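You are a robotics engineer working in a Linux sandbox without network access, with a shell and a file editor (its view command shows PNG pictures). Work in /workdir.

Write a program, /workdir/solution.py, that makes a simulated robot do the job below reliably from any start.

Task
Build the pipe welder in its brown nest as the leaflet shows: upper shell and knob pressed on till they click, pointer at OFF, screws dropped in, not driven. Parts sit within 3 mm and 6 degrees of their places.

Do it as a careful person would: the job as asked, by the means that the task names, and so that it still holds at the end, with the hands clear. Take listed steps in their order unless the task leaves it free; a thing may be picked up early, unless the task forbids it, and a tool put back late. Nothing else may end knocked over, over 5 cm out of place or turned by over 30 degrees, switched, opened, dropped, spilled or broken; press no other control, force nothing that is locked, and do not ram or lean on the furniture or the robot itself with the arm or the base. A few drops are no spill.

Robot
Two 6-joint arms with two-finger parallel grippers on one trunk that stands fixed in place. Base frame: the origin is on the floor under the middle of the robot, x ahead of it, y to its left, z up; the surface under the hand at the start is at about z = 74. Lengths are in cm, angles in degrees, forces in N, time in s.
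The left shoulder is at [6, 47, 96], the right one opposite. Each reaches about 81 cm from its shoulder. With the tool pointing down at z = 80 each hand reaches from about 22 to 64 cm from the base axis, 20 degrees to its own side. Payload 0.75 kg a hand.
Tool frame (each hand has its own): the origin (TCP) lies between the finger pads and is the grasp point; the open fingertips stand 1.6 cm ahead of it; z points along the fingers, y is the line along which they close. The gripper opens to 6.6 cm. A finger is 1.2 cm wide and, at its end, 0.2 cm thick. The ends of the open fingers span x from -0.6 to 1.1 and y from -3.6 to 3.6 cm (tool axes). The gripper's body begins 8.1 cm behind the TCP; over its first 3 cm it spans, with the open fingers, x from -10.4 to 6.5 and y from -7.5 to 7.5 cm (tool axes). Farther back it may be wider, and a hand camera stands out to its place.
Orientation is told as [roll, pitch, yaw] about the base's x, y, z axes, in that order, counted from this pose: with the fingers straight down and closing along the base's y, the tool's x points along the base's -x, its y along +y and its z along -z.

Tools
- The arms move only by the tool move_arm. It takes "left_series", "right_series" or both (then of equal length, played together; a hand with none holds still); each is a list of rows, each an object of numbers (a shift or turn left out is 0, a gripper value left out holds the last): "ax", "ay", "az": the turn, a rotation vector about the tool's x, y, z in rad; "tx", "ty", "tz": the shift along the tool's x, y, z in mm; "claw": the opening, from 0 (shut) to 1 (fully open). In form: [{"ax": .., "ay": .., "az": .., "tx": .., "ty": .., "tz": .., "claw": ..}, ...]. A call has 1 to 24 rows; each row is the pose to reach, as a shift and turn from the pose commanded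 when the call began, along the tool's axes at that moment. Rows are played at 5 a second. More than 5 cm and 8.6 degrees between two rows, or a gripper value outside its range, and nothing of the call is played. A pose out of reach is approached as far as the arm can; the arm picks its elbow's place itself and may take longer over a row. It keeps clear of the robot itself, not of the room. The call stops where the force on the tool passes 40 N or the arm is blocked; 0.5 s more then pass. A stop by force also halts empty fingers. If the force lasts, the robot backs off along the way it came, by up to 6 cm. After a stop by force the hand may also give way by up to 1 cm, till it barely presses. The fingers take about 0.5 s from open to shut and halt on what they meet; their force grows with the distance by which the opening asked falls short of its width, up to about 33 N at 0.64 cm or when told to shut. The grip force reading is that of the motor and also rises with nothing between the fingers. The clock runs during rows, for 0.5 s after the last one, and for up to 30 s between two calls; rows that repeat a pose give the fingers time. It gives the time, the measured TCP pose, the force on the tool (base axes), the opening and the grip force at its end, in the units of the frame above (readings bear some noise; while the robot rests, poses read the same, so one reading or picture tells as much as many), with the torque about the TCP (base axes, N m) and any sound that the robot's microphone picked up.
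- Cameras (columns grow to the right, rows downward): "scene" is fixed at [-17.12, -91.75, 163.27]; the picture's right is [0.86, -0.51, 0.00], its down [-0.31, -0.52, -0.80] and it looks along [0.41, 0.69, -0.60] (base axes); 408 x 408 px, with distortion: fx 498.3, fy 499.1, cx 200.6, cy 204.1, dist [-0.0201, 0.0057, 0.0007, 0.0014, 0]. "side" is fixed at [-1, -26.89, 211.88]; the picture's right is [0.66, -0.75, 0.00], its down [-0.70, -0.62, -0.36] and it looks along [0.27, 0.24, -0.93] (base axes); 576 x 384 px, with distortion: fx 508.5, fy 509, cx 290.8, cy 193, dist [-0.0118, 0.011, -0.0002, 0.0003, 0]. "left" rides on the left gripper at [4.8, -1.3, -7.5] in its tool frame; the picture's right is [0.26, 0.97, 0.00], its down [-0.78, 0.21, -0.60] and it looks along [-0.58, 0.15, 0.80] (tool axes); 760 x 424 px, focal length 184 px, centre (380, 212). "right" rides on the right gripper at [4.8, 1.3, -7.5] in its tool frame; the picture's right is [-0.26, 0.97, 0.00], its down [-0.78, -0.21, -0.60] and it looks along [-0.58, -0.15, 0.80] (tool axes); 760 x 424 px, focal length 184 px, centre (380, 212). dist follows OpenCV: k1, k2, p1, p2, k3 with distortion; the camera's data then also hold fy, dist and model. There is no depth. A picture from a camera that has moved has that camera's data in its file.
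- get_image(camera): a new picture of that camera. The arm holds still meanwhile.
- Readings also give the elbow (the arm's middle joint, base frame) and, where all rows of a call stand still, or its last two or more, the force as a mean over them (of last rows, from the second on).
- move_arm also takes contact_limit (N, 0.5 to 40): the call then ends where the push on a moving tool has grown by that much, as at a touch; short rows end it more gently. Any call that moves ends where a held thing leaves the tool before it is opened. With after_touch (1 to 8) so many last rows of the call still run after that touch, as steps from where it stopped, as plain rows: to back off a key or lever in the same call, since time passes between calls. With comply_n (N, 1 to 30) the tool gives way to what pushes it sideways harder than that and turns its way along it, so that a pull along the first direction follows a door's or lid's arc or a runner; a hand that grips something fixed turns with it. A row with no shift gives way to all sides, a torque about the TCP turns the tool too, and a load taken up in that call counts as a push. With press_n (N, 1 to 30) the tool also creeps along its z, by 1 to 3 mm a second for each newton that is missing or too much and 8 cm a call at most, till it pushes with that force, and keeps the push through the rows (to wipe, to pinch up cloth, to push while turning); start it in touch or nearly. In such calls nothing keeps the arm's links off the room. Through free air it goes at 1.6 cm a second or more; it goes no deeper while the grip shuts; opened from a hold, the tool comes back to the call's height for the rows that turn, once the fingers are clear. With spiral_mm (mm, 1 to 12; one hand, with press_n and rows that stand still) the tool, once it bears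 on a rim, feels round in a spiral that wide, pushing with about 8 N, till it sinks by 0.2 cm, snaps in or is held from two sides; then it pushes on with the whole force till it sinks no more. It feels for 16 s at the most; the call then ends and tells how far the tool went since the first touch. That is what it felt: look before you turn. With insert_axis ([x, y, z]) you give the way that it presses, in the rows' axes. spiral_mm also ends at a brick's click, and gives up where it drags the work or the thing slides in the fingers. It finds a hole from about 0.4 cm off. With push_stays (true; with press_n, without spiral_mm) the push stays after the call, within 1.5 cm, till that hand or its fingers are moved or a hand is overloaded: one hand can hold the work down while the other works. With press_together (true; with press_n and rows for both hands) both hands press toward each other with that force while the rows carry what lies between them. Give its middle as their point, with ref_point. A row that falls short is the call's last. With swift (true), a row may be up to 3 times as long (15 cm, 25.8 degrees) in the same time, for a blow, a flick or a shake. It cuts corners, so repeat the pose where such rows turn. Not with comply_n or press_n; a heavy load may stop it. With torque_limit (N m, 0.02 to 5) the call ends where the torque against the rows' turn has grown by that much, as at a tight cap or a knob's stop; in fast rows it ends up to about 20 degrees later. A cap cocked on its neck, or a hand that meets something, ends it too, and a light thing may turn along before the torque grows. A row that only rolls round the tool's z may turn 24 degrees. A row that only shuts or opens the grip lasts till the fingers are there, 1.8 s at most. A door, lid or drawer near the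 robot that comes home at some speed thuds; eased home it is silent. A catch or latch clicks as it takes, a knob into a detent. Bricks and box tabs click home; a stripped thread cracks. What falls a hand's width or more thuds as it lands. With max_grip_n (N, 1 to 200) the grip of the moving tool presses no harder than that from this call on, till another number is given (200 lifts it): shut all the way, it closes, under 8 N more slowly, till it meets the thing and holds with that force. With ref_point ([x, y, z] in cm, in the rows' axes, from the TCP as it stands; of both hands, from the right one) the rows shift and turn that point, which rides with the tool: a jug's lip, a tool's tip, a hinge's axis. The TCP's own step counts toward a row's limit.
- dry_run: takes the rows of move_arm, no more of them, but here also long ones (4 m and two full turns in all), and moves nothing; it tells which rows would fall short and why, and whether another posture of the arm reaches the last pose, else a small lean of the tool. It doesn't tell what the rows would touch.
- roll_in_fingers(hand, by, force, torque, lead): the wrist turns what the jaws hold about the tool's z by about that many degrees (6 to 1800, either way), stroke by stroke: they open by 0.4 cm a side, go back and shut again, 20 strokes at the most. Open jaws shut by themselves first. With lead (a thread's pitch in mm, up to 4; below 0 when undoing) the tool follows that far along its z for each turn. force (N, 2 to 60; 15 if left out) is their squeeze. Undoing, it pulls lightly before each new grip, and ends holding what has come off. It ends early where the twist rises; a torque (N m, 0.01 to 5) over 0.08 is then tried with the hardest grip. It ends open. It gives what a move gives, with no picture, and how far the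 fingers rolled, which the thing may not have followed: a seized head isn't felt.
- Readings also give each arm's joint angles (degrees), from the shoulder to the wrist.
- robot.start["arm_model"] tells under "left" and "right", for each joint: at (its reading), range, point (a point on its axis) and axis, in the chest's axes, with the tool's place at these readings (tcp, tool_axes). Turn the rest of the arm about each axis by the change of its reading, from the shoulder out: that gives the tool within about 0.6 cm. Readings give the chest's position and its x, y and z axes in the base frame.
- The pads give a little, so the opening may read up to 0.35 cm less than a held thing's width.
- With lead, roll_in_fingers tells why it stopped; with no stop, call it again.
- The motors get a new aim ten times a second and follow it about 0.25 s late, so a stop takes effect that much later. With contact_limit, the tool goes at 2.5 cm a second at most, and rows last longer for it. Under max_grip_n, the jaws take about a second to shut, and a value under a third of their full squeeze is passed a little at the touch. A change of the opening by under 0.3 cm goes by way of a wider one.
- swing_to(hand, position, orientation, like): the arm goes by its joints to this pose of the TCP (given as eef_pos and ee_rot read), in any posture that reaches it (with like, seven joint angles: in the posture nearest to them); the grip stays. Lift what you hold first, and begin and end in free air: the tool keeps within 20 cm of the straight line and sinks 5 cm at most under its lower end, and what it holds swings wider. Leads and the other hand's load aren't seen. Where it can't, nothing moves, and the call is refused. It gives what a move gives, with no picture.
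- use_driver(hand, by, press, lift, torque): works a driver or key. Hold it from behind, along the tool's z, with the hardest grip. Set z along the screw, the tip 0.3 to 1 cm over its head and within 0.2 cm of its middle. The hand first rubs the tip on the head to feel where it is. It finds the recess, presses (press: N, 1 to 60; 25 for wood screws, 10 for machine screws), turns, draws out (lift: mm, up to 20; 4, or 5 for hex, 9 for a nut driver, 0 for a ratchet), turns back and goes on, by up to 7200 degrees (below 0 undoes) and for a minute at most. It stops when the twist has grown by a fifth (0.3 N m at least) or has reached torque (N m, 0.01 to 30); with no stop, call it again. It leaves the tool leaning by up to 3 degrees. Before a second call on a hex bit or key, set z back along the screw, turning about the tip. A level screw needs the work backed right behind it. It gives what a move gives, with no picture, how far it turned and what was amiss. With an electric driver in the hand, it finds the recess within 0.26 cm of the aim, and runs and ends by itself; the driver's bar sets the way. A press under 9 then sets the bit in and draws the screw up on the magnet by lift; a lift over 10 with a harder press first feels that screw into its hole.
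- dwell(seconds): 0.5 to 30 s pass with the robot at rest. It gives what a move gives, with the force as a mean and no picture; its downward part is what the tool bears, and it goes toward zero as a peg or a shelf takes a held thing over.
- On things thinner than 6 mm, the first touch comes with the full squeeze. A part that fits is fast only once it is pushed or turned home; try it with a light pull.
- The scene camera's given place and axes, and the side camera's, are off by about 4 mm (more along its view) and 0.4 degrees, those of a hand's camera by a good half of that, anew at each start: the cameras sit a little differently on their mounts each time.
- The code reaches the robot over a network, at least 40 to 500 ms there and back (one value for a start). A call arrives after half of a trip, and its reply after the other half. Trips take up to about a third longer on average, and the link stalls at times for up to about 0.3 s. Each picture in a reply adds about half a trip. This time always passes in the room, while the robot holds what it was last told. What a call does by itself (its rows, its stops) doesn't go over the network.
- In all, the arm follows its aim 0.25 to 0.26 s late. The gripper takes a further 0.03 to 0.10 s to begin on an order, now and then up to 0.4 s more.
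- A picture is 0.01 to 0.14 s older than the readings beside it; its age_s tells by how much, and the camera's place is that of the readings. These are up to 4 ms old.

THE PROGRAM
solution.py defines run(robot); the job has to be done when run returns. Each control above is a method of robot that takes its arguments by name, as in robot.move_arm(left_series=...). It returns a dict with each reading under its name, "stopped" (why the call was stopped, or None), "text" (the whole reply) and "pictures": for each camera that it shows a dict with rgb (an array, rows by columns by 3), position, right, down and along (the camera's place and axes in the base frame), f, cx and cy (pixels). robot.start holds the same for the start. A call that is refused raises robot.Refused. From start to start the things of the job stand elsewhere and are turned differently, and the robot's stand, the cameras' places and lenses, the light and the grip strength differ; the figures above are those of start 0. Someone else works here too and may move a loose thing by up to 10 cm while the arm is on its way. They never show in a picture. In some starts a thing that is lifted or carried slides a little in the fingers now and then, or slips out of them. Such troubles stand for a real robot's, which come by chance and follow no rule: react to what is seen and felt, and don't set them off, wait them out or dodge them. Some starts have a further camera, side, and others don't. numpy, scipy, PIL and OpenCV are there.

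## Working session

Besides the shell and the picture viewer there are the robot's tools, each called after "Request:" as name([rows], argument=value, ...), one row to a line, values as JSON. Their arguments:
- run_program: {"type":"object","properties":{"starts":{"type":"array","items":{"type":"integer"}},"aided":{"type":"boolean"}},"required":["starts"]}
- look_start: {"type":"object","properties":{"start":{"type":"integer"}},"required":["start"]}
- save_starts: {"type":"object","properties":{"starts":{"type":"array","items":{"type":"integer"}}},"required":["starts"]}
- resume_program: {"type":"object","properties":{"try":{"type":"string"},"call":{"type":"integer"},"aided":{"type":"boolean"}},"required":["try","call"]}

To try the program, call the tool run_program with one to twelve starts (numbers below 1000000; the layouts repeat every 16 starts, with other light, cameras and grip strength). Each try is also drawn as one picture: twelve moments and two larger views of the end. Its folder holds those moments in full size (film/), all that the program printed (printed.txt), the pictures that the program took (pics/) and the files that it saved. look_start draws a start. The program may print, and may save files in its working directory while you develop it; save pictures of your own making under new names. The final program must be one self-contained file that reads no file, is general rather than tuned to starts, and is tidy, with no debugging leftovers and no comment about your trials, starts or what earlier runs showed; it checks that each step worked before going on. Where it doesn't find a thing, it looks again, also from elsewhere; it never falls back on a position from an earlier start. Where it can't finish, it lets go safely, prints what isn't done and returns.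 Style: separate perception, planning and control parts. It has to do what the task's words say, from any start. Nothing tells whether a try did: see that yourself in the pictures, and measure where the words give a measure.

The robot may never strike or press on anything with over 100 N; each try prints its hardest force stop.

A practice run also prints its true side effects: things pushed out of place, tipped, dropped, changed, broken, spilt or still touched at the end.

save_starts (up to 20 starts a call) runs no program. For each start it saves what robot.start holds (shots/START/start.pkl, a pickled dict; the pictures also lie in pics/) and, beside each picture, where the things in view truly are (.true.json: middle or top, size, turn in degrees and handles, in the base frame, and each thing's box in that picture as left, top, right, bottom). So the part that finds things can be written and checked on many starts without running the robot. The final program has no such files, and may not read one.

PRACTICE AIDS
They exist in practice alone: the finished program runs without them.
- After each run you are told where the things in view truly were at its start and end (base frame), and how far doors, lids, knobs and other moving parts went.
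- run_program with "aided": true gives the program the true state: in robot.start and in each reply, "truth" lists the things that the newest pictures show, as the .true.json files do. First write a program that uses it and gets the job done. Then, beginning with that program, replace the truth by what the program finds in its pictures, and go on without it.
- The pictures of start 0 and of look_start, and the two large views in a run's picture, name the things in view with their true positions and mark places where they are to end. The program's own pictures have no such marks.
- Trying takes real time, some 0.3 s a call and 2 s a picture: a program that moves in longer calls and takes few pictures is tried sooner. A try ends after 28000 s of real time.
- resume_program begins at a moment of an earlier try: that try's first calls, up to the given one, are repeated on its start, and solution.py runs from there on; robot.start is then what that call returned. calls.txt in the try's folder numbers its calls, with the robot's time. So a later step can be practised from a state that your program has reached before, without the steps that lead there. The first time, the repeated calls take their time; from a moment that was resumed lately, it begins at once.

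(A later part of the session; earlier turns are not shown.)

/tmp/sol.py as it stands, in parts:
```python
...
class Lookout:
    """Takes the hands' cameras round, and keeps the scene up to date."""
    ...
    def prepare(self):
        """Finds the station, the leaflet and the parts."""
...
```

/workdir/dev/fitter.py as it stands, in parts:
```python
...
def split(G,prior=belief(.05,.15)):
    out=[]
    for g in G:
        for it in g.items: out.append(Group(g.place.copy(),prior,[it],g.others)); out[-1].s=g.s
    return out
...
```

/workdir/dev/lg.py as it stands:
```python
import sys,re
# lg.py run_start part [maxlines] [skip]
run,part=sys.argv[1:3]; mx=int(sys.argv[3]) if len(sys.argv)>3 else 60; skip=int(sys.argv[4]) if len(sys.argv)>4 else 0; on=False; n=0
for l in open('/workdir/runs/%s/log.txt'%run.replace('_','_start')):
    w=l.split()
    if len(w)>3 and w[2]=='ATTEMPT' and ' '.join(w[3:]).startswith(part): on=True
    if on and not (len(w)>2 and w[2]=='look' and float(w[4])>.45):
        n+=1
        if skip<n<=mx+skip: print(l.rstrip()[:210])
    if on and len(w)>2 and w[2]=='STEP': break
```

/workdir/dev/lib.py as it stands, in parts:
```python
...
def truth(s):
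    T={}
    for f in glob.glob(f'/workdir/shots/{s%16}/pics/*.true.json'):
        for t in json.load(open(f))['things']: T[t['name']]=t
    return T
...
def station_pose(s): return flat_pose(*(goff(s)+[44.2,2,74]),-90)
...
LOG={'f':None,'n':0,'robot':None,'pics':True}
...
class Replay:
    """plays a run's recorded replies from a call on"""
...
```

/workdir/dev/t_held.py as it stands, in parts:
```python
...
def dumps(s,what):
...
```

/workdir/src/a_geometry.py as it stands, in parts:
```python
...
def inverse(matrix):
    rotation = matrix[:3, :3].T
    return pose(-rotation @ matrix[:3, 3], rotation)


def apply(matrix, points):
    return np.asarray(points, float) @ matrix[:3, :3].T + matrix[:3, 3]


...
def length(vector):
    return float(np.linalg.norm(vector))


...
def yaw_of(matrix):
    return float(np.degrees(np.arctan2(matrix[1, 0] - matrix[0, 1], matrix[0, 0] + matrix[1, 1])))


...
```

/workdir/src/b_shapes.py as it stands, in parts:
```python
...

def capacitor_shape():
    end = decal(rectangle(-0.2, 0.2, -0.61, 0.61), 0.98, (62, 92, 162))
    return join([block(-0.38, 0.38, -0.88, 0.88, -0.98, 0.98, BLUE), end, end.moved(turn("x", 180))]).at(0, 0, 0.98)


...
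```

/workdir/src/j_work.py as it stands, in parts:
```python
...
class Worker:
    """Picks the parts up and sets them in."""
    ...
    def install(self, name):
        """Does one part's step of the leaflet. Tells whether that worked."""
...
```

```bash
cd /workdir; for s in 18 23 31; do echo == $s; grep -E "TRY (mica|term|blue|rock|mains)|  *(in|down|wiggle) " runs/025_start$s/log.txt | grep -A2 -E "TRY" | grep -v '^--' | cut -d' ' -f3- | sed 's/TRY //; s/ shield//; s/ block//; s/ capacitor//; s/ switch//; s/ inlet//' | cut -c1-170 | head -42; done
```

```text
== 18
mica no (-0.1 -0.7 2.7 F1) land (-0.3 -0.6 1.7 F7) ease (-0.4 -0.5 1.7 F6) raster (-0.7 0.4 1.4 F6) 
mica no (0.2 1.0 2.2 F2) land (-0.1 1.1 1.7 F9) ease (-0.2 1.2 1.7 F7) raster (1.2 -1.2 -1.1 F1) (1.1 -1.1 -1.2 F2) 
mica no (1.0 -0.4 3.1 F2) land (0.9 -0.5 1.7 F7) ease (0.8 -0.4 1.7 F6) raster (-0.7 0.4 1.3 F6) 
mica no (0.1 1.1 3.0 F2) land (0.4 1.2 0.2 F5) raster (-0.4 0.3 -0.3 F7) 
mica no (0.1 -1.5 1.7 F3) land (0.0 -1.5 1.6 F6) raster (-3.1 0.6 1.4 F7) 
mica no (0.3 1.0 2.7 F2) land (-0.7 1.4 1.9 F9) ease (-0.7 1.5 1.9 F7) raster (1.2 -0.5 -0.9 F2) (0.8 -0.3 -1.3 F2) 
mica no (-0.3 -0.9 3.4 F1) land (-0.1 -1.4 2.4 F6) ease (-0.3 -1.1 2.5 F7) raster (-1.5 0.8 1.9 F7) 
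mica no (-0.2 0.8 3.3 F2) land (-0.4 0.4 2.8 F7) ease (-0.4 0.4 2.8 F7) raster (-0.9 0.4 2.6 F10) 
mica no (-0.2 -0.5 3.9 F1) land (-0.1 -0.7 0.9 F8) ease (-0.1 -0.6 0.9 F7) raster (-0.3 -1.1 0.2 F4) (-0.3 -1.1 0.1 F6) 
mica no (0.1 1.0 2.4 F1) land (-0.2 1.0 1.3 F9) ease (-0.2 1.1 1.3 F7) raster (0.7 -0.8 0.2 F4) (0.2 -0.5 -1.2 F2) 
MISHAP the mica doesn't go in 
in (-0.3 -0.7 -2.9 F1) 2.45 
blue no (0.1 -1.7 1.6 F2) land (-0.2 -1.5 0.2 F4) raster (-2.6 0.8 0.2 F4) 
blue no (0.4 0.4 2.3 F2) land (0.0 1.2 0.4 F4) raster (-0.2 -1.2 0.1 F7) 
blue no (0.3 -1.3 1.0 F0) land (0.4 -1.2 0.2 F4) raster (-2.2 0.6 -0.2 F9) 
blue no (-0.1 0.5 2.5 F2) land (0.2 0.5 0.4 F3) raster (-0.9 -1.1 0.4 F6) 
blue no (0.2 -0.6 2.0 F2) land (0.1 -0.5 -0.3 F2) raster (-1.4 -0.5 -0.8 F7) 
blue IN (0.2 1.4 3.1 F2) land (0.4 1.4 -0.7 F3) raster (0.7 -0.1 -2.5 F2) 
in (0.7 -0.2 -2.5 F2) 3.27 
down (0.3 -0.2 -5.8 F8) 
rocker IN (-0.4 0.8 2.4 F2) land (-0.4 0.3 -1.2 F4) (-0.7 0.6 -1.4 F6) sweep (0.1 -1.0 -2.2 F4) raster (-2.0 0.6 -2.7 F6) 
in (-2.1 0.6 -2.6 F6) 0.10 
wiggle (-2.3 1.0 -2.6 F10) 
rocker IN (0.1 0.3 1.8 F2) land (0.6 -0.3 -1.5 F4) (0.4 -0.5 -2.3 F4) 
in (0.3 -0.4 -2.4 F4) 0.71 
wiggle (-0.5 0.3 -2.8 F10) 
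rocker no (0.3 -0.8 1.3 F2) land (-0.3 -0.2 0.0 F7) ease (-0.5 -0.1 0.1 F7) sweep (-0.0 -0.5 0.2 F4) raster (-0.8 -0.5 0.0 F8) 
rocker IN (-0.6 0.3 2.4 F2) land (-0.6 0.4 0.0 F7) ease (-0.7 0.3 -1.3 F2) sweep (0.5 0.2 -3.4 F1) 
in (0.5 -0.7 -3.6 F1) 4.04 
rocker IN (-1.5 0.1 2.8 F2) land (-0.8 -0.2 -2.0 F2) (-0.4 -0.7 -4.4 F2) 
in (-0.3 -0.8 -4.4 F2) 0.53 
down (0.2 -0.8 -7.2 F4) 
mains no (0.8 0.1 2.4 F3) land (-0.9 0.4 1.4 F7) ease (-1.3 0.6 1.3 F6) sweep (-0.9 -0.3 1.6 F6) raster (-0.4 -1.5 1.5 F11) 
mains no (0.1 -0.4 2.2 F2) land (-0.4 -0.1 1.9 F8) ease (-0.8 0.1 1.8 F6) sweep (-1.6 -0.2 1.4 F8) raster (-3.8 -0.6 0.4 F3) (-3.9 -0.5 0.2 F5) 
mains no (-0.2 0.1 1.9 F4) land (-1.4 0.2 1.1 F7) ease (-1.6 0.2 1.0 F6) sweep (-2.5 0.3 0.5 F7) raster (0.7 -1.8 1.8 F4) (0.6 -1.7 1.7 F6) 
mains no (0.0 0.1 2.2 F2) land (-0.8 0.4 1.5 F8) ease (-1.1 0.4 1.4 F5) sweep (-1.1 -0.2 1.3 F6) raster (-3.7 0.4 0.1 F3) (-3.6 0.4 0.2 F4) 
mains no (-0.2 -0.0 1.9 F3) land (-1.2 0.3 1.3 F7) ease (-1.5 0.4 1.2 F7) sweep (-1.8 0.4 1.0 F8) raster (-1.2 -1.5 1.1 F5) 
mains no (0.1 0.1 2.1 F3) land (-1.3 0.7 1.0 F6) ease (-1.9 0.8 0.7 F6) sweep (-2.1 0.8 0.5 F6) raster (-1.6 -0.4 0.5 F6) 
mains no (-0.1 -0.6 1.5 F5) land (-0.1 -0.6 1.5 F5) sweep (-1.8 1.4 0.9 F6) raster (0.8 -2.5 2.2 F5) 
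mains no (-0.5 0.1 1.5 F4) land (-1.1 0.4 1.1 F5) sweep (-1.3 -0.4 0.7 F7) raster (-3.5 0.7 -0.2 F5) 
mains no (-0.2 0.3 2.2 F4) land (-1.3 0.5 1.3 F7) ease (-1.5 0.6 1.2 F7) sweep (-1.4 -0.4 1.2 F6) raster (-1.3 -1.5 1.1 F7) 
mains no (0.3 0.7 2.1 F3) land (-0.3 0.7 1.7 F7) ease (-0.5 0.7 1.6 F5) sweep (-1.2 0.4 0.9 F5) raster (-3.2 -0.5 -0.1 F4) (-3.2 -0.5 -0.2 F5) 
== 23
mica no (1.5 -1.2 1.8 F3) land (0.9 -0.6 1.7 F3) raster (-4.2 -1.6 0.5 F6) 
mica no (-0.5 1.5 2.7 F2) land (0.1 1.1 0.9 F4) raster (-1.3 1.0 0.7 F10) 
mica no (-0.1 -0.4 1.4 F5) land (-1.0 0.3 1.0 F10) ease (-1.1 0.4 1.1 F8) raster (0.1 -0.8 -0.1 F2) (0.6 -1.1 -0.1 F4) 
mica IN (-0.8 1.5 3.4 F2) land (-1.2 1.5 0.8 F5) raster (1.7 -0.7 -4.8 F1) 
in (1.6 -0.7 -4.8 F1) 1.78 
down (1.0 -0.4 -9.8 F2) 
terminal IN (-1.2 1.9 4.3 F2) land (-2.0 1.7 1.2 F11) ease (-2.2 1.8 1.4 F8) raster (1.0 -0.2 -1.9 F2) (1.2 -0.2 -2.7 F2) 
in (1.2 0.1 -2.7 F2) 2.98 
wiggle (0.3 1.1 -4.7 F8) 
blue no (0.8 -1.0 3.1 F2) land (0.5 -0.7 0.4 F2) raster (-1.0 -1.0 -0.7 F4) (-1.0 -1.0 -0.7 F6) 
blue IN (0.5 0.6 2.6 F2) land (0.1 0.8 0.0 F1) raster (1.1 0.2 -3.0 F2) 
in (1.0 0.2 -3.0 F2) 4.03 
down (-0.1 0.8 -5.5 F8) 
rocker no (0.1 -0.0 2.6 F6) land (0.1 -0.0 2.6 F6) sweep (-0.3 -0.1 2.5 F4) raster (-1.3 0.8 2.2 F5) 
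rocker no (-0.3 0.4 2.5 F2) land (-0.3 0.4 2.4 F6) ease (-0.4 0.5 2.3 F8) sweep (-0.4 0.5 2.3 F8) raster (0.3 -0.6 2.1 F6) 
rocker no (0.1 -0.4 2.2 F3) land (-0.3 -0.1 2.1 F7) ease (-0.3 -0.0 2.1 F7) sweep (-0.4 0.1 2.0 F5) raster (-2.1 1.2 2.0 F8) 
rocker no (0.6 1.0 2.1 F4) land (0.6 1.0 2.0 F5) sweep (0.1 1.4 2.0 F9) raster (-0.3 -0.2 1.4 F12) 
rocker IN (-0.0 -0.1 2.0 F5) land (-0.0 -0.1 2.0 F5) sweep (0.0 -0.6 2.0 F4) raster (-0.4 -1.9 -3.8 F1) 
in (-0.4 -1.0 -2.9 F1) 7.39 
rocker no (0.0 0.6 2.3 F3) land (0.1 0.6 2.2 F8) ease (-0.0 0.6 2.2 F8) sweep (-0.0 0.8 2.1 F10) raster (1.2 -0.3 2.2 F8) 
rocker no (0.3 -0.5 2.7 F8) land (0.3 -0.5 2.7 F8) ease (0.2 -0.4 2.8 F6) sweep (-0.7 0.6 2.7 F6) raster (0.8 -1.0 2.3 F9) 
rocker no (1.6 0.9 2.3 F4) land (1.5 0.9 2.3 F8) ease (1.5 1.0 2.3 F7) sweep (1.5 0.9 2.3 F6) raster (1.0 -0.2 2.2 F7) 
rocker no (1.1 -0.8 2.2 F3) land (0.9 -0.5 2.1 F7) ease (0.8 -0.4 2.1 F6) sweep (-0.7 1.3 1.8 F10) raster (0.8 0.2 1.8 F7) 
rocker no (-0.4 0.3 3.1 F3) land (-0.6 0.6 2.0 F8) ease (-0.7 0.6 2.0 F7) sweep (-0.4 0.4 2.1 F8) raster (0.1 -0.0 1.8 F10) 
MISHAP the rocker doesn't go in 
rocker IN (0.2 -0.6 0.7 F1) land (0.6 -1.0 -0.1 F3) (0.6 -0.9 -0.2 F5) sweep (-0.2 -0.6 -2.3 F1) 
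in (-0.2 -0.7 -2.4 F1) 0.26 
down (-0.2 -0.9 -7.2 F3) 
mains no (0.5 -0.4 2.1 F2) land (-0.1 -0.2 -1.0 F6) ease (-0.2 -0.1 -1.0 F6) sweep (-0.3 -0.1 -1.0 F4) raster (-1.4 0.5 -0.9 F4) (-1.4 0.3 -0.9 F4) 
mains IN (0.1 0.5 2.6 F2) land (-0.5 0.9 -1.2 F2) (0.0 0.1 -3.9 F1) 
in (0.1 0.1 -3.9 F1) 0.23 
down (0.0 -0.1 -6.8 F2) 
== 31
mica no (0.1 -1.5 2.2 F1) land (-1.1 -0.6 0.2 F6) raster (0.2 1.2 -0.2 F4) (0.2 0.8 -0.1 F4) 
mica no (-1.4 1.1 4.1 F2) land (-1.7 0.9 1.5 F5) raster (1.6 0.5 1.1 F6) 
mica no (-0.2 -0.7 2.2 F1) land (-0.7 -0.0 2.1 F2) raster (-1.3 0.8 2.0 F3) (-1.7 1.1 2.0 F5) 
mica IN (0.1 0.0 3.3 F4) land (-1.2 0.8 3.4 F7) ease (-1.2 0.9 3.4 F8) raster (2.2 0.2 -0.2 F2) (2.1 0.3 -3.2 F2) 
in (2.1 0.2 -3.1 F2) 1.94 
wiggle (0.3 1.7 -8.0 F9) 
terminal no (-1.3 -0.1 2.8 F2) land (-2.0 0.2 0.8 F2) raster (0.6 1.0 -0.7 F3) (0.3 1.3 -0.7 F4) 
terminal no (0.1 1.1 2.0 F3) land (-0.3 1.0 0.5 F2) raster (0.2 1.3 -0.3 F2) (-0.0 1.1 -1.9 F2) 
terminal no (2.3 -1.8 1.0 F5) land (1.9 -1.4 1.0 F5) raster (-1.6 2.0 0.8 F2) (-1.7 2.0 0.7 F6) 
terminal no (0.3 2.5 4.7 F2) land (-0.1 2.9 0.5 F5) raster (-1.2 1.6 0.4 F7) 
terminal no (-0.4 0.0 2.8 F1) land (-0.6 0.4 2.1 F2) raster (-1.3 0.4 1.0 F2) (-1.7 0.6 0.8 F1) 
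terminal no (0.2 1.8 2.6 F2) land (-0.5 2.3 0.8 F3) raster (-1.7 0.9 0.3 F4) (-2.1 1.3 0.3 F5) 
terminal no (-0.6 -0.7 1.9 F2) land (-1.5 0.1 1.2 F3) raster (-1.8 0.3 -0.0 F1) (-1.6 0.2 -0.5 F2) 
terminal no (-1.2 1.4 4.0 F1) land (-1.5 1.9 0.5 F3) raster (-2.0 1.4 0.2 F4) (-2.0 1.5 0.1 F6) 
terminal no (4.3 -2.3 1.0 F4) land (3.9 -1.5 0.6 F5) raster (-1.2 1.5 -2.0 F2) (-1.5 2.0 -2.1 F2) 
terminal no (0.4 0.9 1.6 F2) land (-2.2 3.2 1.8 F1) raster (0.1 -0.0 -0.0 F3) (-0.0 0.2 -0.1 F4) 
MISHAP the terminal doesn't go in 
terminal IN (0.2 -0.5 1.5 F2) land (0.5 -1.0 -1.4 F3) raster (1.0 -0.5 -5.1 F0) 
in (1.1 -0.4 -5.1 F0) 2.42 
down (0.3 0.3 -6.0 F8) 
terminal IN (0.2 0.5 2.1 F2) land (-0.9 0.7 0.2 F4) raster (-1.4 0.4 -1.8 F2) (-1.6 0.4 -2.8 F2) 
in (-1.6 0.5 -2.8 F2) 3.25 
down (-1.7 0.6 -5.6 F7) 
blue IN (1.0 -1.2 2.7 F1) land (0.5 -1.0 1.0 F2) raster (0.9 -1.2 -6.8 F3) 
in (0.9 -1.2 -6.7 F3) 4.64 
down (0.9 -1.2 -6.7 F3) 
rocker no (3.5 -4.0 0.9 F8) land (3.5 -4.0 0.9 F8) ease (3.3 -4.0 0.9 F6) sweep (3.1 -3.7 0.8 F8) raster (0.2 -2.2 1.0 F3) (0.3 -2.3 0.8 F7) 
rocker IN (-0.6 0.3 2.6 F1) land (0.0 -0.0 -2.9 F2) 
in (0.0 -0.2 -3.0 F2) 1.60 
down (0.1 -0.1 -6.4 F7) 
mains IN (0.2 -0.6 0.9 F2) land (0.3 -0.7 -0.5 F3) (-0.0 -0.4 -0.6 F6) ease (-0.1 -0.3 -0.6 F6) sweep (-0.1 -0.1 -0.9 F6) raster (0.6 -0.4 -4.3 F1) 
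in (0.6 -0.4 -4.3 F1) 0.43 
down (0.6 -0.3 -7.4 F4) 
```

```bash
cd /workdir; for s in 18 23 27 30 31; do echo == $s; grep -E " grip " runs/025_start$s/log.txt | awk '{printf "%s:%s/%s ", substr($4,1,3), $(NF-2), $(NF-1)} END {print ""}'; done; cat dev/t25b.py; grep -h STOPPED runs/025_start*/log.txt | cut -d' ' -f4- | cut -c1-90 | sort | uniq -c | sort -rn | head
```

```text
== 18
low:4.32/21.00 red:0.31/20.70 gre:0.31/20.80 lam:1.10/20.90 mic:0.10/20.50 mic:0.00/15.10 mic:0.00/16.60 mic:3.11/19.60 mic:3.10/20.20 mic:3.08/19.40 dia:1.90/21.30 sha:1.24/18.20 ter:1.90/21.10 ter:2.11/19.50 ter:2.11/19.90 ter:1.50/20.80 ter:1.50/20.60 ter:1.50/20.70 blu:0.71/20.80 roc:1.82/19.40 mai:1.81/21.20 mai:1.39/21.20 hea:5.48/21.10 upp:3.51/20.20 poi:0.00/16.40 poi:0.50/20.80 scr:0.42/21.80 scr:0.46/8.80 scr:0.47/10.10 scr:0.50/11.20 scr:0.48/9.40 
== 23
low:3.75/28.50 red:0.30/28.90 gre:0.30/29.20 lam:1.08/29.00 mic:0.08/28.80 dia:1.89/28.90 sha:1.30/27.20 ter:1.49/29.10 blu:0.70/28.90 roc:1.78/28.80 roc:1.78/28.90 mai:1.38/29.20 hea:5.48/29.00 hea:5.48/28.30 upp:3.51/28.00 poi:2.32/28.80 poi:0.49/28.80 poi:0.49/28.40 scr:0.49/12.10 scr:0.41/29.40 scr:0.46/9.40 scr:0.41/28.90 scr:0.46/9.50 
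== 27
low:3.48/30.90 low:3.48/31.50 red:0.31/33.30 gre:0.31/32.70 lam:1.08/30.90 mic:0.07/32.90 dia:1.87/33.20 sha:1.25/32.40 ter:2.09/30.20 blu:0.67/32.90 roc:1.90/29.80 mai:1.39/28.70 hea:5.47/31.40 upp:3.48/30.70 upp:3.48/30.10 upp:3.48/30.80 poi:2.52/32.20 scr:0.48/11.30 scr:0.48/10.20 scr:0.46/16.20 scr:0.50/11.30 scr:0.50/10.80 
== 30
low:4.27/19.30 red:0.31/21.50 gre:0.31/21.10 lam:1.10/20.00 mic:0.10/21.40 dia:1.90/20.40 sha:1.22/20.40 ter:1.49/20.70 blu:1.70/21.10 roc:1.80/20.90 mai:1.80/21.10 hea:5.47/20.80 hea:5.47/20.50 hea:5.47/20.40 hea:5.47/20.50 hea:5.47/20.50 upp:3.50/19.90 poi:0.50/21.20 scr:0.50/6.80 scr:0.48/4.90 scr:0.50/6.90 scr:0.50/6.70 scr:0.36/0.00 
== 31
low:4.32/32.20 red:0.29/33.00 gre:0.29/32.80 lam:1.08/31.40 mic:0.07/33.30 dia:1.87/33.00 sha:1.22/29.10 ter:1.48/33.10 ter:1.48/33.30 ter:1.48/32.90 blu:1.69/33.30 roc:1.84/29.30 mai:1.37/29.60 hea:5.47/32.10 hea:5.47/32.10 hea:5.47/32.80 hea:5.47/31.90 upp:3.49/31.30 upp:3.49/31.80 poi:0.47/33.10 scr:0.47/17.80 scr:0.43/13.10 scr:0.43/14.60 scr:0.40/33.10 scr:0.43/13.80 
from lib import *
LOG['f']=open('/dev/null','w'); LOG['pics']=False
s=int(sys.argv[1])
V,st,lf=pickle.load(open('/tmp/prep%d.pkl'%s,'rb')); views=[]
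for d in V: v=View.__new__(View); v.__dict__=d; views.append(v)
sc=Scene(st); sc.leaflet=lf; names=sc.loose()
S=Stock(sc,views,names); M=inverse(st)
for n in sys.argv[2:]:
    n=[x for x in names if x.startswith(n)][0]
    for val,p in S.peaks(n,4):
        f=S.spot(p,KINDS[n].radius).identify(n)
        print(n,'%.2f'%val,apply(M,p),'->',apply(M,apply(f.place,KINDS[n].middle)),'sc %.1f q %.2f sup %.2f area %.1f'%(f.score,f.quality,f.fit.support,f.area),f.plausible)
ims=[]
for e in S.evidences[4:10:2]+S.evidences[14:24:3]:
    ims.append(np.hstack([(e.rgb.astype(np.float32)*(0.4+0.6*e.valid[...,None])).clip(0,255).astype(np.uint8),np.repeat((e.surprise.astype(np.float32)*255).astype(np.uint8)[...,None],3,2)])[::2,::2])
save(tile(ims,2))
      9 stopped in row 1 (right hand): the held thing left the tool; the commanded pose is now the
      4 stopped in row 3 (right hand): the held thing left the tool; the commanded pose is now the
      1 stopped in row 7 (right hand): the held thing left the tool; the commanded pose is now the
      1 stopped in row 6 (left hand): the force on the tool passed its limit at 40 N (the readings
      1 stopped in row 5 (right hand): the held thing left the tool; the commanded pose is now the
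      1 stopped in row 4 (right hand): the held thing left the tool; the commanded pose is now the
      1 stopped in row 3 (left hand): the held thing left the tool; the commanded pose is now the 
      1 stopped in row 2 (right hand): the held thing left the tool; the commanded pose is now the
      1 stopped in row 1 (right hand): the force on the tool passed its limit at 40 N (the reading
```

```bash
cd /workdir; ls bak; grep -l SCREW_GAP -r bak dev | head -20; grep -h "SCREW_GAP =" -r bak | sort | uniq -c; for r in 015_start8 016_start8 017_start8 018_start8 019_start8 020_start8 018_start4; do echo == $r; ls runs/$r | tr '\n' ' '; grep -hE "grip screw|STOPPED" runs/$r/log.txt runs/$r/printed.txt 2>/dev/null| cut -c1-140 | head -8; done
```

```text
src_024
src_025
src_0350
bak/src_025/j_work.py
bak/src_0350/j_work.py
bak/src_024/j_work.py
      3 SCREW_GAP = 0.25
== 015_start8
calls.txt film film.png fits log.txt pics printed.txt solution.py 71 c36 STOPPED stopped in row 22 (right hand): the arm was blocked (arm near the robot's body); the commanded pose is now the measured one 
== 016_start8
calls.txt film film.png log.txt pics printed.txt solution.py == 017_start8
calls.txt film film.png log.txt pics printed.txt solution.py == 018_start8
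calls.txt film film.png fits log.txt pics printed.txt solution.py == 019_start8
calls.txt film film.png printed.txt solution.py == 020_start8
calls.txt film film.png fits log.txt pics printed.txt solution.py 1076 c187 grip screw 1 [-0.03 0.03 0.01] 0.44 33.40 
1078 c188 STOPPED stopped in row 7 (right hand): the held thing left the tool; the commanded pose is now the measured one 
1106 c208 grip screw 2 [0.04 -0.01 0.05] 0.00 25.80 
1139 c231 grip screw 3 [-0.07 0.03 -0.11] 0.46 33.40 
1211 c275 grip screw 4 [0.17 0.03 0.08] 0.46 33.20 
1288 c327 grip screw 5 [-0.02 0.08 -0.04] 0.46 32.70 
== 018_start4
calls.txt film film.png fits log.txt pics printed.txt solution.py 
```

```bash
cd /workdir; python dev/lg.py 025_23 "screw 2" 16; python dev/lg.py 025_30 "screw 1" 26;
```

```text
1310 c772 ATTEMPT screw 2 0
1310 c772 PLAN screw 2 left 0.55 24 0 True 13.64
1313 c774 measure screw 2 0.39 47 [0.0 -0.0 0.0|-0.0 0.0 0.0] #208
1318 c777 grip screw 2 [0.01 -0.04 0.10] 0.41 29.40 6.60
1323 c781 measure upper shell 0.45 200 [0.4 -0.0 0.2|0.0 0.0 -0.2] #209
1323 c781 rod 0.46 [-0.00 -0.07] 0.04 [0.05 -0.07] 0.03 1.37 #210
1327 c784 TRY screw 2 no (-0.1 -0.5 3.3 F3) land (0.5 -0.5 -0.9 F4) (1.1 -0.1 -1.0 F5)
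1330 c788 measure upper shell 0.55 217 [-0.0 0.1 0.0|-0.0 -0.0 0.0] #211
1330 c788 rod 0.46 [0.00 0.05] 0.04 [0.00 -0.04] 0.03 2.92 #212
1338 c793 TRY screw 2 IN (-0.2 0.2 0.6 F2) land (-0.3 0.1 -0.9 F2) (0.2 0.2 -2.3 F2)
1339 c795 hole 0.04 -0.14 0.03 (-0.5 -0.2 -6.2 F3) #213
1339 c795 in (-0.5 -0.2 -6.2 F3) 0.07
1342 c797 down (-0.9 -0.9 -14.3 F1)
1343 c799 open 1.75 1.76 0.10 -0.50
1346 c802 measure screw 2 0.38 33 [-0.1 -0.0 -0.3|0.1 -0.1 -0.0] #214
1346 c802 measure screw 2 0.14 38 [0.0 0.0 0.0|0.2 -0.1 -0.0] #215
1001 c622 ATTEMPT screw 1 0
1001 c622 PLAN screw 1 left 0.55 24 0 True 13.31
1010 c625 measure screw 1 0.46 42 [0.1 0.0 0.0|0.0 0.0 -0.0] #187
1015 c628 grip screw 1 [-0.01 -0.01 0.06] 0.50 6.80 2.90
1020 c632 measure upper shell 0.54 208 [0.3 0.2 0.0|0.0 0.0 0.4] #188
1020 c632 rod 0.48 [-0.00 -0.05] 0.04 [-0.07 0.04] 0.05 2.36 #189
1028 c637 TRY screw 1 no (-0.1 0.2 3.3 F3) land (0.2 0.0 -0.4 F3) (0.2 0.0 -0.6 F5)
1031 c641 measure upper shell 0.57 241 [-0.2 0.0 0.0|-0.0 -0.0 -0.1] #190
1031 c641 rod 0.48 [-0.00 -0.02] 0.04 [0.09 0.15] 0.03 4.87 #191
1037 c645 TRY screw 1 IN (-0.8 -0.6 0.4 F1) land (0.1 -0.0 -2.6 F5)
1037 c646 hole -0.03 -0.16 0.03 (0.1 -0.0 -2.6 F5) #192
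1037 c646 in (0.1 -0.0 -2.6 F5) 0.46
1041 c649 STOPPED stopped in row 3 (left hand): the held thing left the tool; the commanded pose is now the measured one
1041 c649 MISHAP stopped in row 3 (left hand): the held thing left the tool; the commanded pose is now the measured one
1041 c649 ATTEMPT screw 1 1
1056 c656 measure screw 1 0.05 46 [-0.0 0.0 0.0|-0.0 -0.0 -0.0] #193
1056 c656 measure screw 1 0.08 51 [0.0 0.0 -0.0|0.1 0.2 -0.0] #194
1056 c656 measure screw 1 0.07 54 [0.0 -0.0 -0.0|0.1 0.0 -0.0] #195
1077 c668 SOUND thud
1084 c675 look left 0.43 261 [-0.0 -0.0 0.0|-0.0 0.0 0.0]
1116 c700 TRUTH screw 1 [0.05 8.62 -2.56] yaw 0 tilt 0
1116 c700 STEP screw 1 False cpu 104.68
```

```bash
cd /workdir; for p in "lower" red green lamp mica dial shaft terminal blue rocker mains heater upper pointer "screw 1" "screw 3"; do echo -n "$p: "; grep -h "TRUTH $p" runs/025_start*/log.txt | sed -E 's/.*\[(.*)\] yaw (.*) tilt (.*)/\1 y\2 t\3/' | awk '{printf "(%.0f %.0f %.0f %s %s) ", $1*10,$2*10,$3*10,$4,$5} END {print ""}'; done; python dev/lg.py 025_23 heater 30
```

```text
lower: (-0 -0 -1 y0 t0) (-0 -0 -1 y0 t0) (-0 -0 -1 y0 t0) (-1 -0 -1 y1 t0) (-0 -0 -1 y0 t0) (-0 -0 -1 y0 t0) (-0 -0 -1 y0 t0) (-0 -0 -1 y0 t0) 
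red: (0 -1 -0 y0 t0) (-0 -0 -0 y0 t0) (-0 -0 -0 y0 t0) (0 0 0 y0 t0) (0 -1 -0 y0 t0) (-1 0 -0 y0 t0) (-0 -0 0 y0 t0) (0 0 0 y0 t0) 
green: (-0 -1 -0 y-1 t0) (0 -0 -0 y2 t0) (-0 -0 -0 y0 t0) (-0 0 -0 y2 t0) (1 -1 0 y0 t0) (-0 -1 0 y0 t0) (0 -0 0 y5 t0) 
lamp: (0 0 0 y-1 t0) (0 -1 0 y-1 t0) (-0 0 0 y-1 t0) (2 -1 0 y0 t0) (249 202 -19 y-50 t0) (-1 0 0 y-1 t0) (-1 0 0 y-2 t0) (0 0 0 y-1 t0) 
mica: (182 -138 -27 y89 t90) (0 -0 0 y0 t0) (0 -2 0 y0 t0) (0 1 0 y0 t0) (-0 -0 0 y0 t0) (-0 -0 1 y0 t0) (0 0 1 y0 t0) (1 -0 0 y0 t0) 
dial: (-0 -0 0 y0 t0) (-0 -0 1 y1 t0) (-0 0 1 y1 t0) (1 -1 0 y0 t0) (151 -96 -14 y125 t0) (-0 -0 0 y-1 t0) (-1 2 1 y0 t0) (0 1 1 y0 t0) 
shaft: (-0 -1 0 y5 t0) (-0 -1 0 y3 t0) (1 -1 1 y-5 t0) (0 0 1 y6 t0) (355 223 -28 y-5 t0) (-1 -0 1 y-1 t0) (-0 -1 0 y-7 t0) (-0 -1 1 y-4 t0) 
terminal: (144 -77 -12 y0 t90) (0 -2 0 y0 t0) (-0 0 1 y-1 t0) (-1 -0 1 y0 t0) (-0 -0 1 y0 t0) (-1 1 1 y0 t0) (-1 -0 1 y1 t0) 
blue: (1 -0 0 y-1 t0) (-0 -2 0 y0 t0) (1 -0 1 y0 t0) (0 1 1 y0 t0) (0 0 1 y0 t0) (0 -0 1 y0 t0) (0 -0 1 y-1 t0) 
rocker: (-0 0 0 y3 t0) (0 -0 0 y0 t0) (0 3 3 y0 t29) (-1 0 0 y0 t0) (-0 0 0 y1 t0) (-1 -0 0 y0 t0) (0 -0 0 y-1 t0) 
mains: (0 -0 0 y-1 t0) (-1 1 -0 y1 t0) (0 1 0 y1 t0) (-0 1 0 y1 t0) (0 -1 0 y0 t0) (0 0 0 y0 t0) (0 2 0 y0 t0) 
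heater: (1 -0 1 y0 t0) (2 -0 14 y0 t11) (1 1 1 y0 t0) (-0 -1 1 y0 t0) (-1 -1 1 y0 t0) (0 0 1 y0 t0) (1 1 1 y0 t0) 
upper: (-0 0 0 y0 t0) (-0 -0 3 y0 t3) (-0 -0 0 y0 t0) (1 -0 0 y0 t0) (1 0 -0 y0 t0) 
pointer: 
screw 1: (-0 0 -0 y-1 t0) (0 0 -0 y0 t0) (-0 -0 -0 y3 t0) (0 86 -26 y0 t0) (1 -0 -1 y-6 t0) 
screw 3: (1 -1 -0 y-3 t0) (-1 -1 -1 y0 t1) (-5 -53 -41 y7 t86) (0 -0 -1 y0 t0) 
954 c549 ATTEMPT heater unit 0
961 c552 look left 0.44 278 [0.2 0.0 0.0|-0.0 -0.0 0.0]
965 c554 look left 0.42 199 [0.3 -0.1 -0.1|-0.0 -0.0 -0.0]
965 c554 close heater unit sc 41.4 q 0.56 sup 0.60 [0.4 -0.5 -1.4|-0.8 1.4 -0.0] lean 11 #150
965 c554 PLAN heater unit left 5.38 0 0 True 8.98
971 c556 measure heater unit 0.75 453 [0.2 0.0 -0.2|-0.4 -0.2 -0.1] #151
971 c556 shows heater unit 0.40 of 62.7
979 c561 grip heater unit [-0.08 -0.01 -0.04] 5.48 29.00 4.10
981 c563 held heater unit 0.75 488 [-0.4 0.2 0.3|-0.1 -0.8 0.4]  #152
990 c566 measure lower shell 0.57 109 [0.4 0.2 -0.1|-0.0 0.0 -0.1] #153
990 c566 held heater unit 0.76 486 [0.0 0.0 0.0|-0.0 -0.1 0.0]  #154
1004 c575 TRY heater unit no (-0.2 -0.1 3.1 F-2) land (0.9 -0.1 -6.7 F6) ease (1.0 0.0 -6.7 F8) sweep (0.9 0.2 -6.9 F10) raster (1.3 0.3 -6.6 F10)
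1006 c577 measure lower shell 0.60 125 [-0.2 -0.2 0.1|0.0 -0.0 -0.1] #155
1006 c577 held heater unit 0.77 512 [-1.3 -0.1 1.4|0.1 -3.4 -0.2]  #156
1016 c584 TRY heater unit IN (0.1 0.2 3.1 F-2) land (0.1 -0.2 -12.0 F0)
1016 c585 held heater unit 0.75 514 [-0.1 0.0 0.1|-0.0 -0.4 -0.0]  #157
1016 c585 in (0.1 -0.1 -11.7 F0) 0.10
1020 c590 down (0.6 0.3 -11.8 F9)
1022 c592 open 6.58 6.59 0.00 0.50
1025 c595 measure heater unit 0.62 468 [1.1 -1.5 3.2|-1.6 -3.3 -0.0] #158
1025 c595 measure heater unit 0.73 475 [2.3 -1.2 -0.2|-1.3 -6.5 0.4] #159
1025 c595 measure heater unit 0.60 477 [2.6 -0.1 -2.2|-0.0 -7.8 0.7] #160
1025 c595 ATTEMPT heater unit 1
1033 c599 measure heater unit 0.63 780 [1.0 -1.1 3.6|-0.8 -3.9 0.3] #161
1033 c599 measure heater unit 0.70 782 [2.3 -1.1 0.2|-0.9 -6.7 0.5] #162
1033 c599 measure heater unit 0.62 754 [1.7 -0.7 -2.3|-0.6 -5.8 0.4] #163
1033 c599 close heater unit sc 51.7 q 0.52 sup 0.73 [1.1 0.0 0.5|0.3 -2.7 0.2] lean 9 #164
1033 c599 PLAN heater unit left 5.38 0 0 True 4.38
1036 c601 measure heater unit 0.71 462 [1.6 -0.2 0.1|-0.5 -3.7 0.1] #165
1036 c601 shows heater unit 0.51 of 63.4
```

```bash
cd /workdir/dev; cat > c_stand.py <<'E'
from lib import *
import lib
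# collect the inputs of standing() from a replay
run=sys.argv[1]; s=int(run.split('start')[1]); LOG['f']=open('/dev/null','w'); LOG['pics']=False
R=Replay(run); lib.ATTEMPTS=6; out=[]
old=Lookout.standing
def standing(self,name,views,place):
    fit=old(self,name,views,place); sc=self.scene
    M=sc.station@inverse(station_pose(s)); p=apply(inverse(M),apply(place,KINDS[name].middle))
    t=R.truth.get(name) or (min((x for x in R.all if x['name']=='shell screw'),key=lambda x:length(x['centre']-p),default=None) if name[:5]=='screw' else None)
    out.append(dict(run=run,call=LOG['calls'],name=name,views=[{k:(None if k=='_smooth' else v) for k,v in w.__dict__.items()} for w in views],place=place,scene=pickle.loads(pickle.dumps(sc.__dict__)),old=(fit.place,fit.support),truth=t and (apply(M,t['centre']),t['tilt'],t['yaw']+yaw_of(M))))
    return fit
Lookout.standing=standing
try:
    k=Lookout(R); k.prepare(); w=Worker(k); bad=[]
    for n in KINDS:
        ok=w.install(n)
        if not ok:
            bad.append(n)
            if n.endswith('shell') or len(bad)>2: break
except (SystemExit,StopIteration) as e: print(run,e)
os.makedirs('/workdir/cache',exist_ok=True)
pickle.dump(out,open('/workdir/cache/stand_%s.pkl'%run,'wb')); print(run,len(out),LOG['calls'])
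E
(for s in 18 21 22 23; do SRC=/workdir/bak/src_025 python c_stand.py 025_start$s; done > /tmp/c1.txt 2>&1 &) ; (for s in 27 30 31; do SRC=/workdir/bak/src_025 python c_stand.py 025_start$s; done > /tmp/c2.txt 2>&1;  for s in 16 17 19; do SRC=/workdir/bak/src_024 python c_stand.py 024_start$s; done >> /tmp/c2.txt 2>&1 ) &
sleep 1; sed -n 1,110p ../src/a_geometry.py | grep -E "^def |^class |^[A-Z]" 
```

```text
Lengths are in cm and angles in degrees. Poses are 4 x 4 matrices. The file has five parts:
UP = np.array([0.0, 0.0, 1.0])
def pose(position=(0, 0, 0), rotation=None):
def spin(vector):
def spin_vector(rotation):
def turn(axis, degrees):
def flat_pose(x, y, z, yaw=0.0):
def inverse(matrix):
def apply(matrix, points):
def unit(vectors):
def length(vector):
def nearest_rotation(matrix):
def angle_between(first, second):
def yaw_of(matrix):
def lean_of(matrix):
def wrap(degrees, period=360.0):
def nudged(matrix, step):
def difference(first, second):
def shifted(matrix, shift):
def blend(first, second, share):
```

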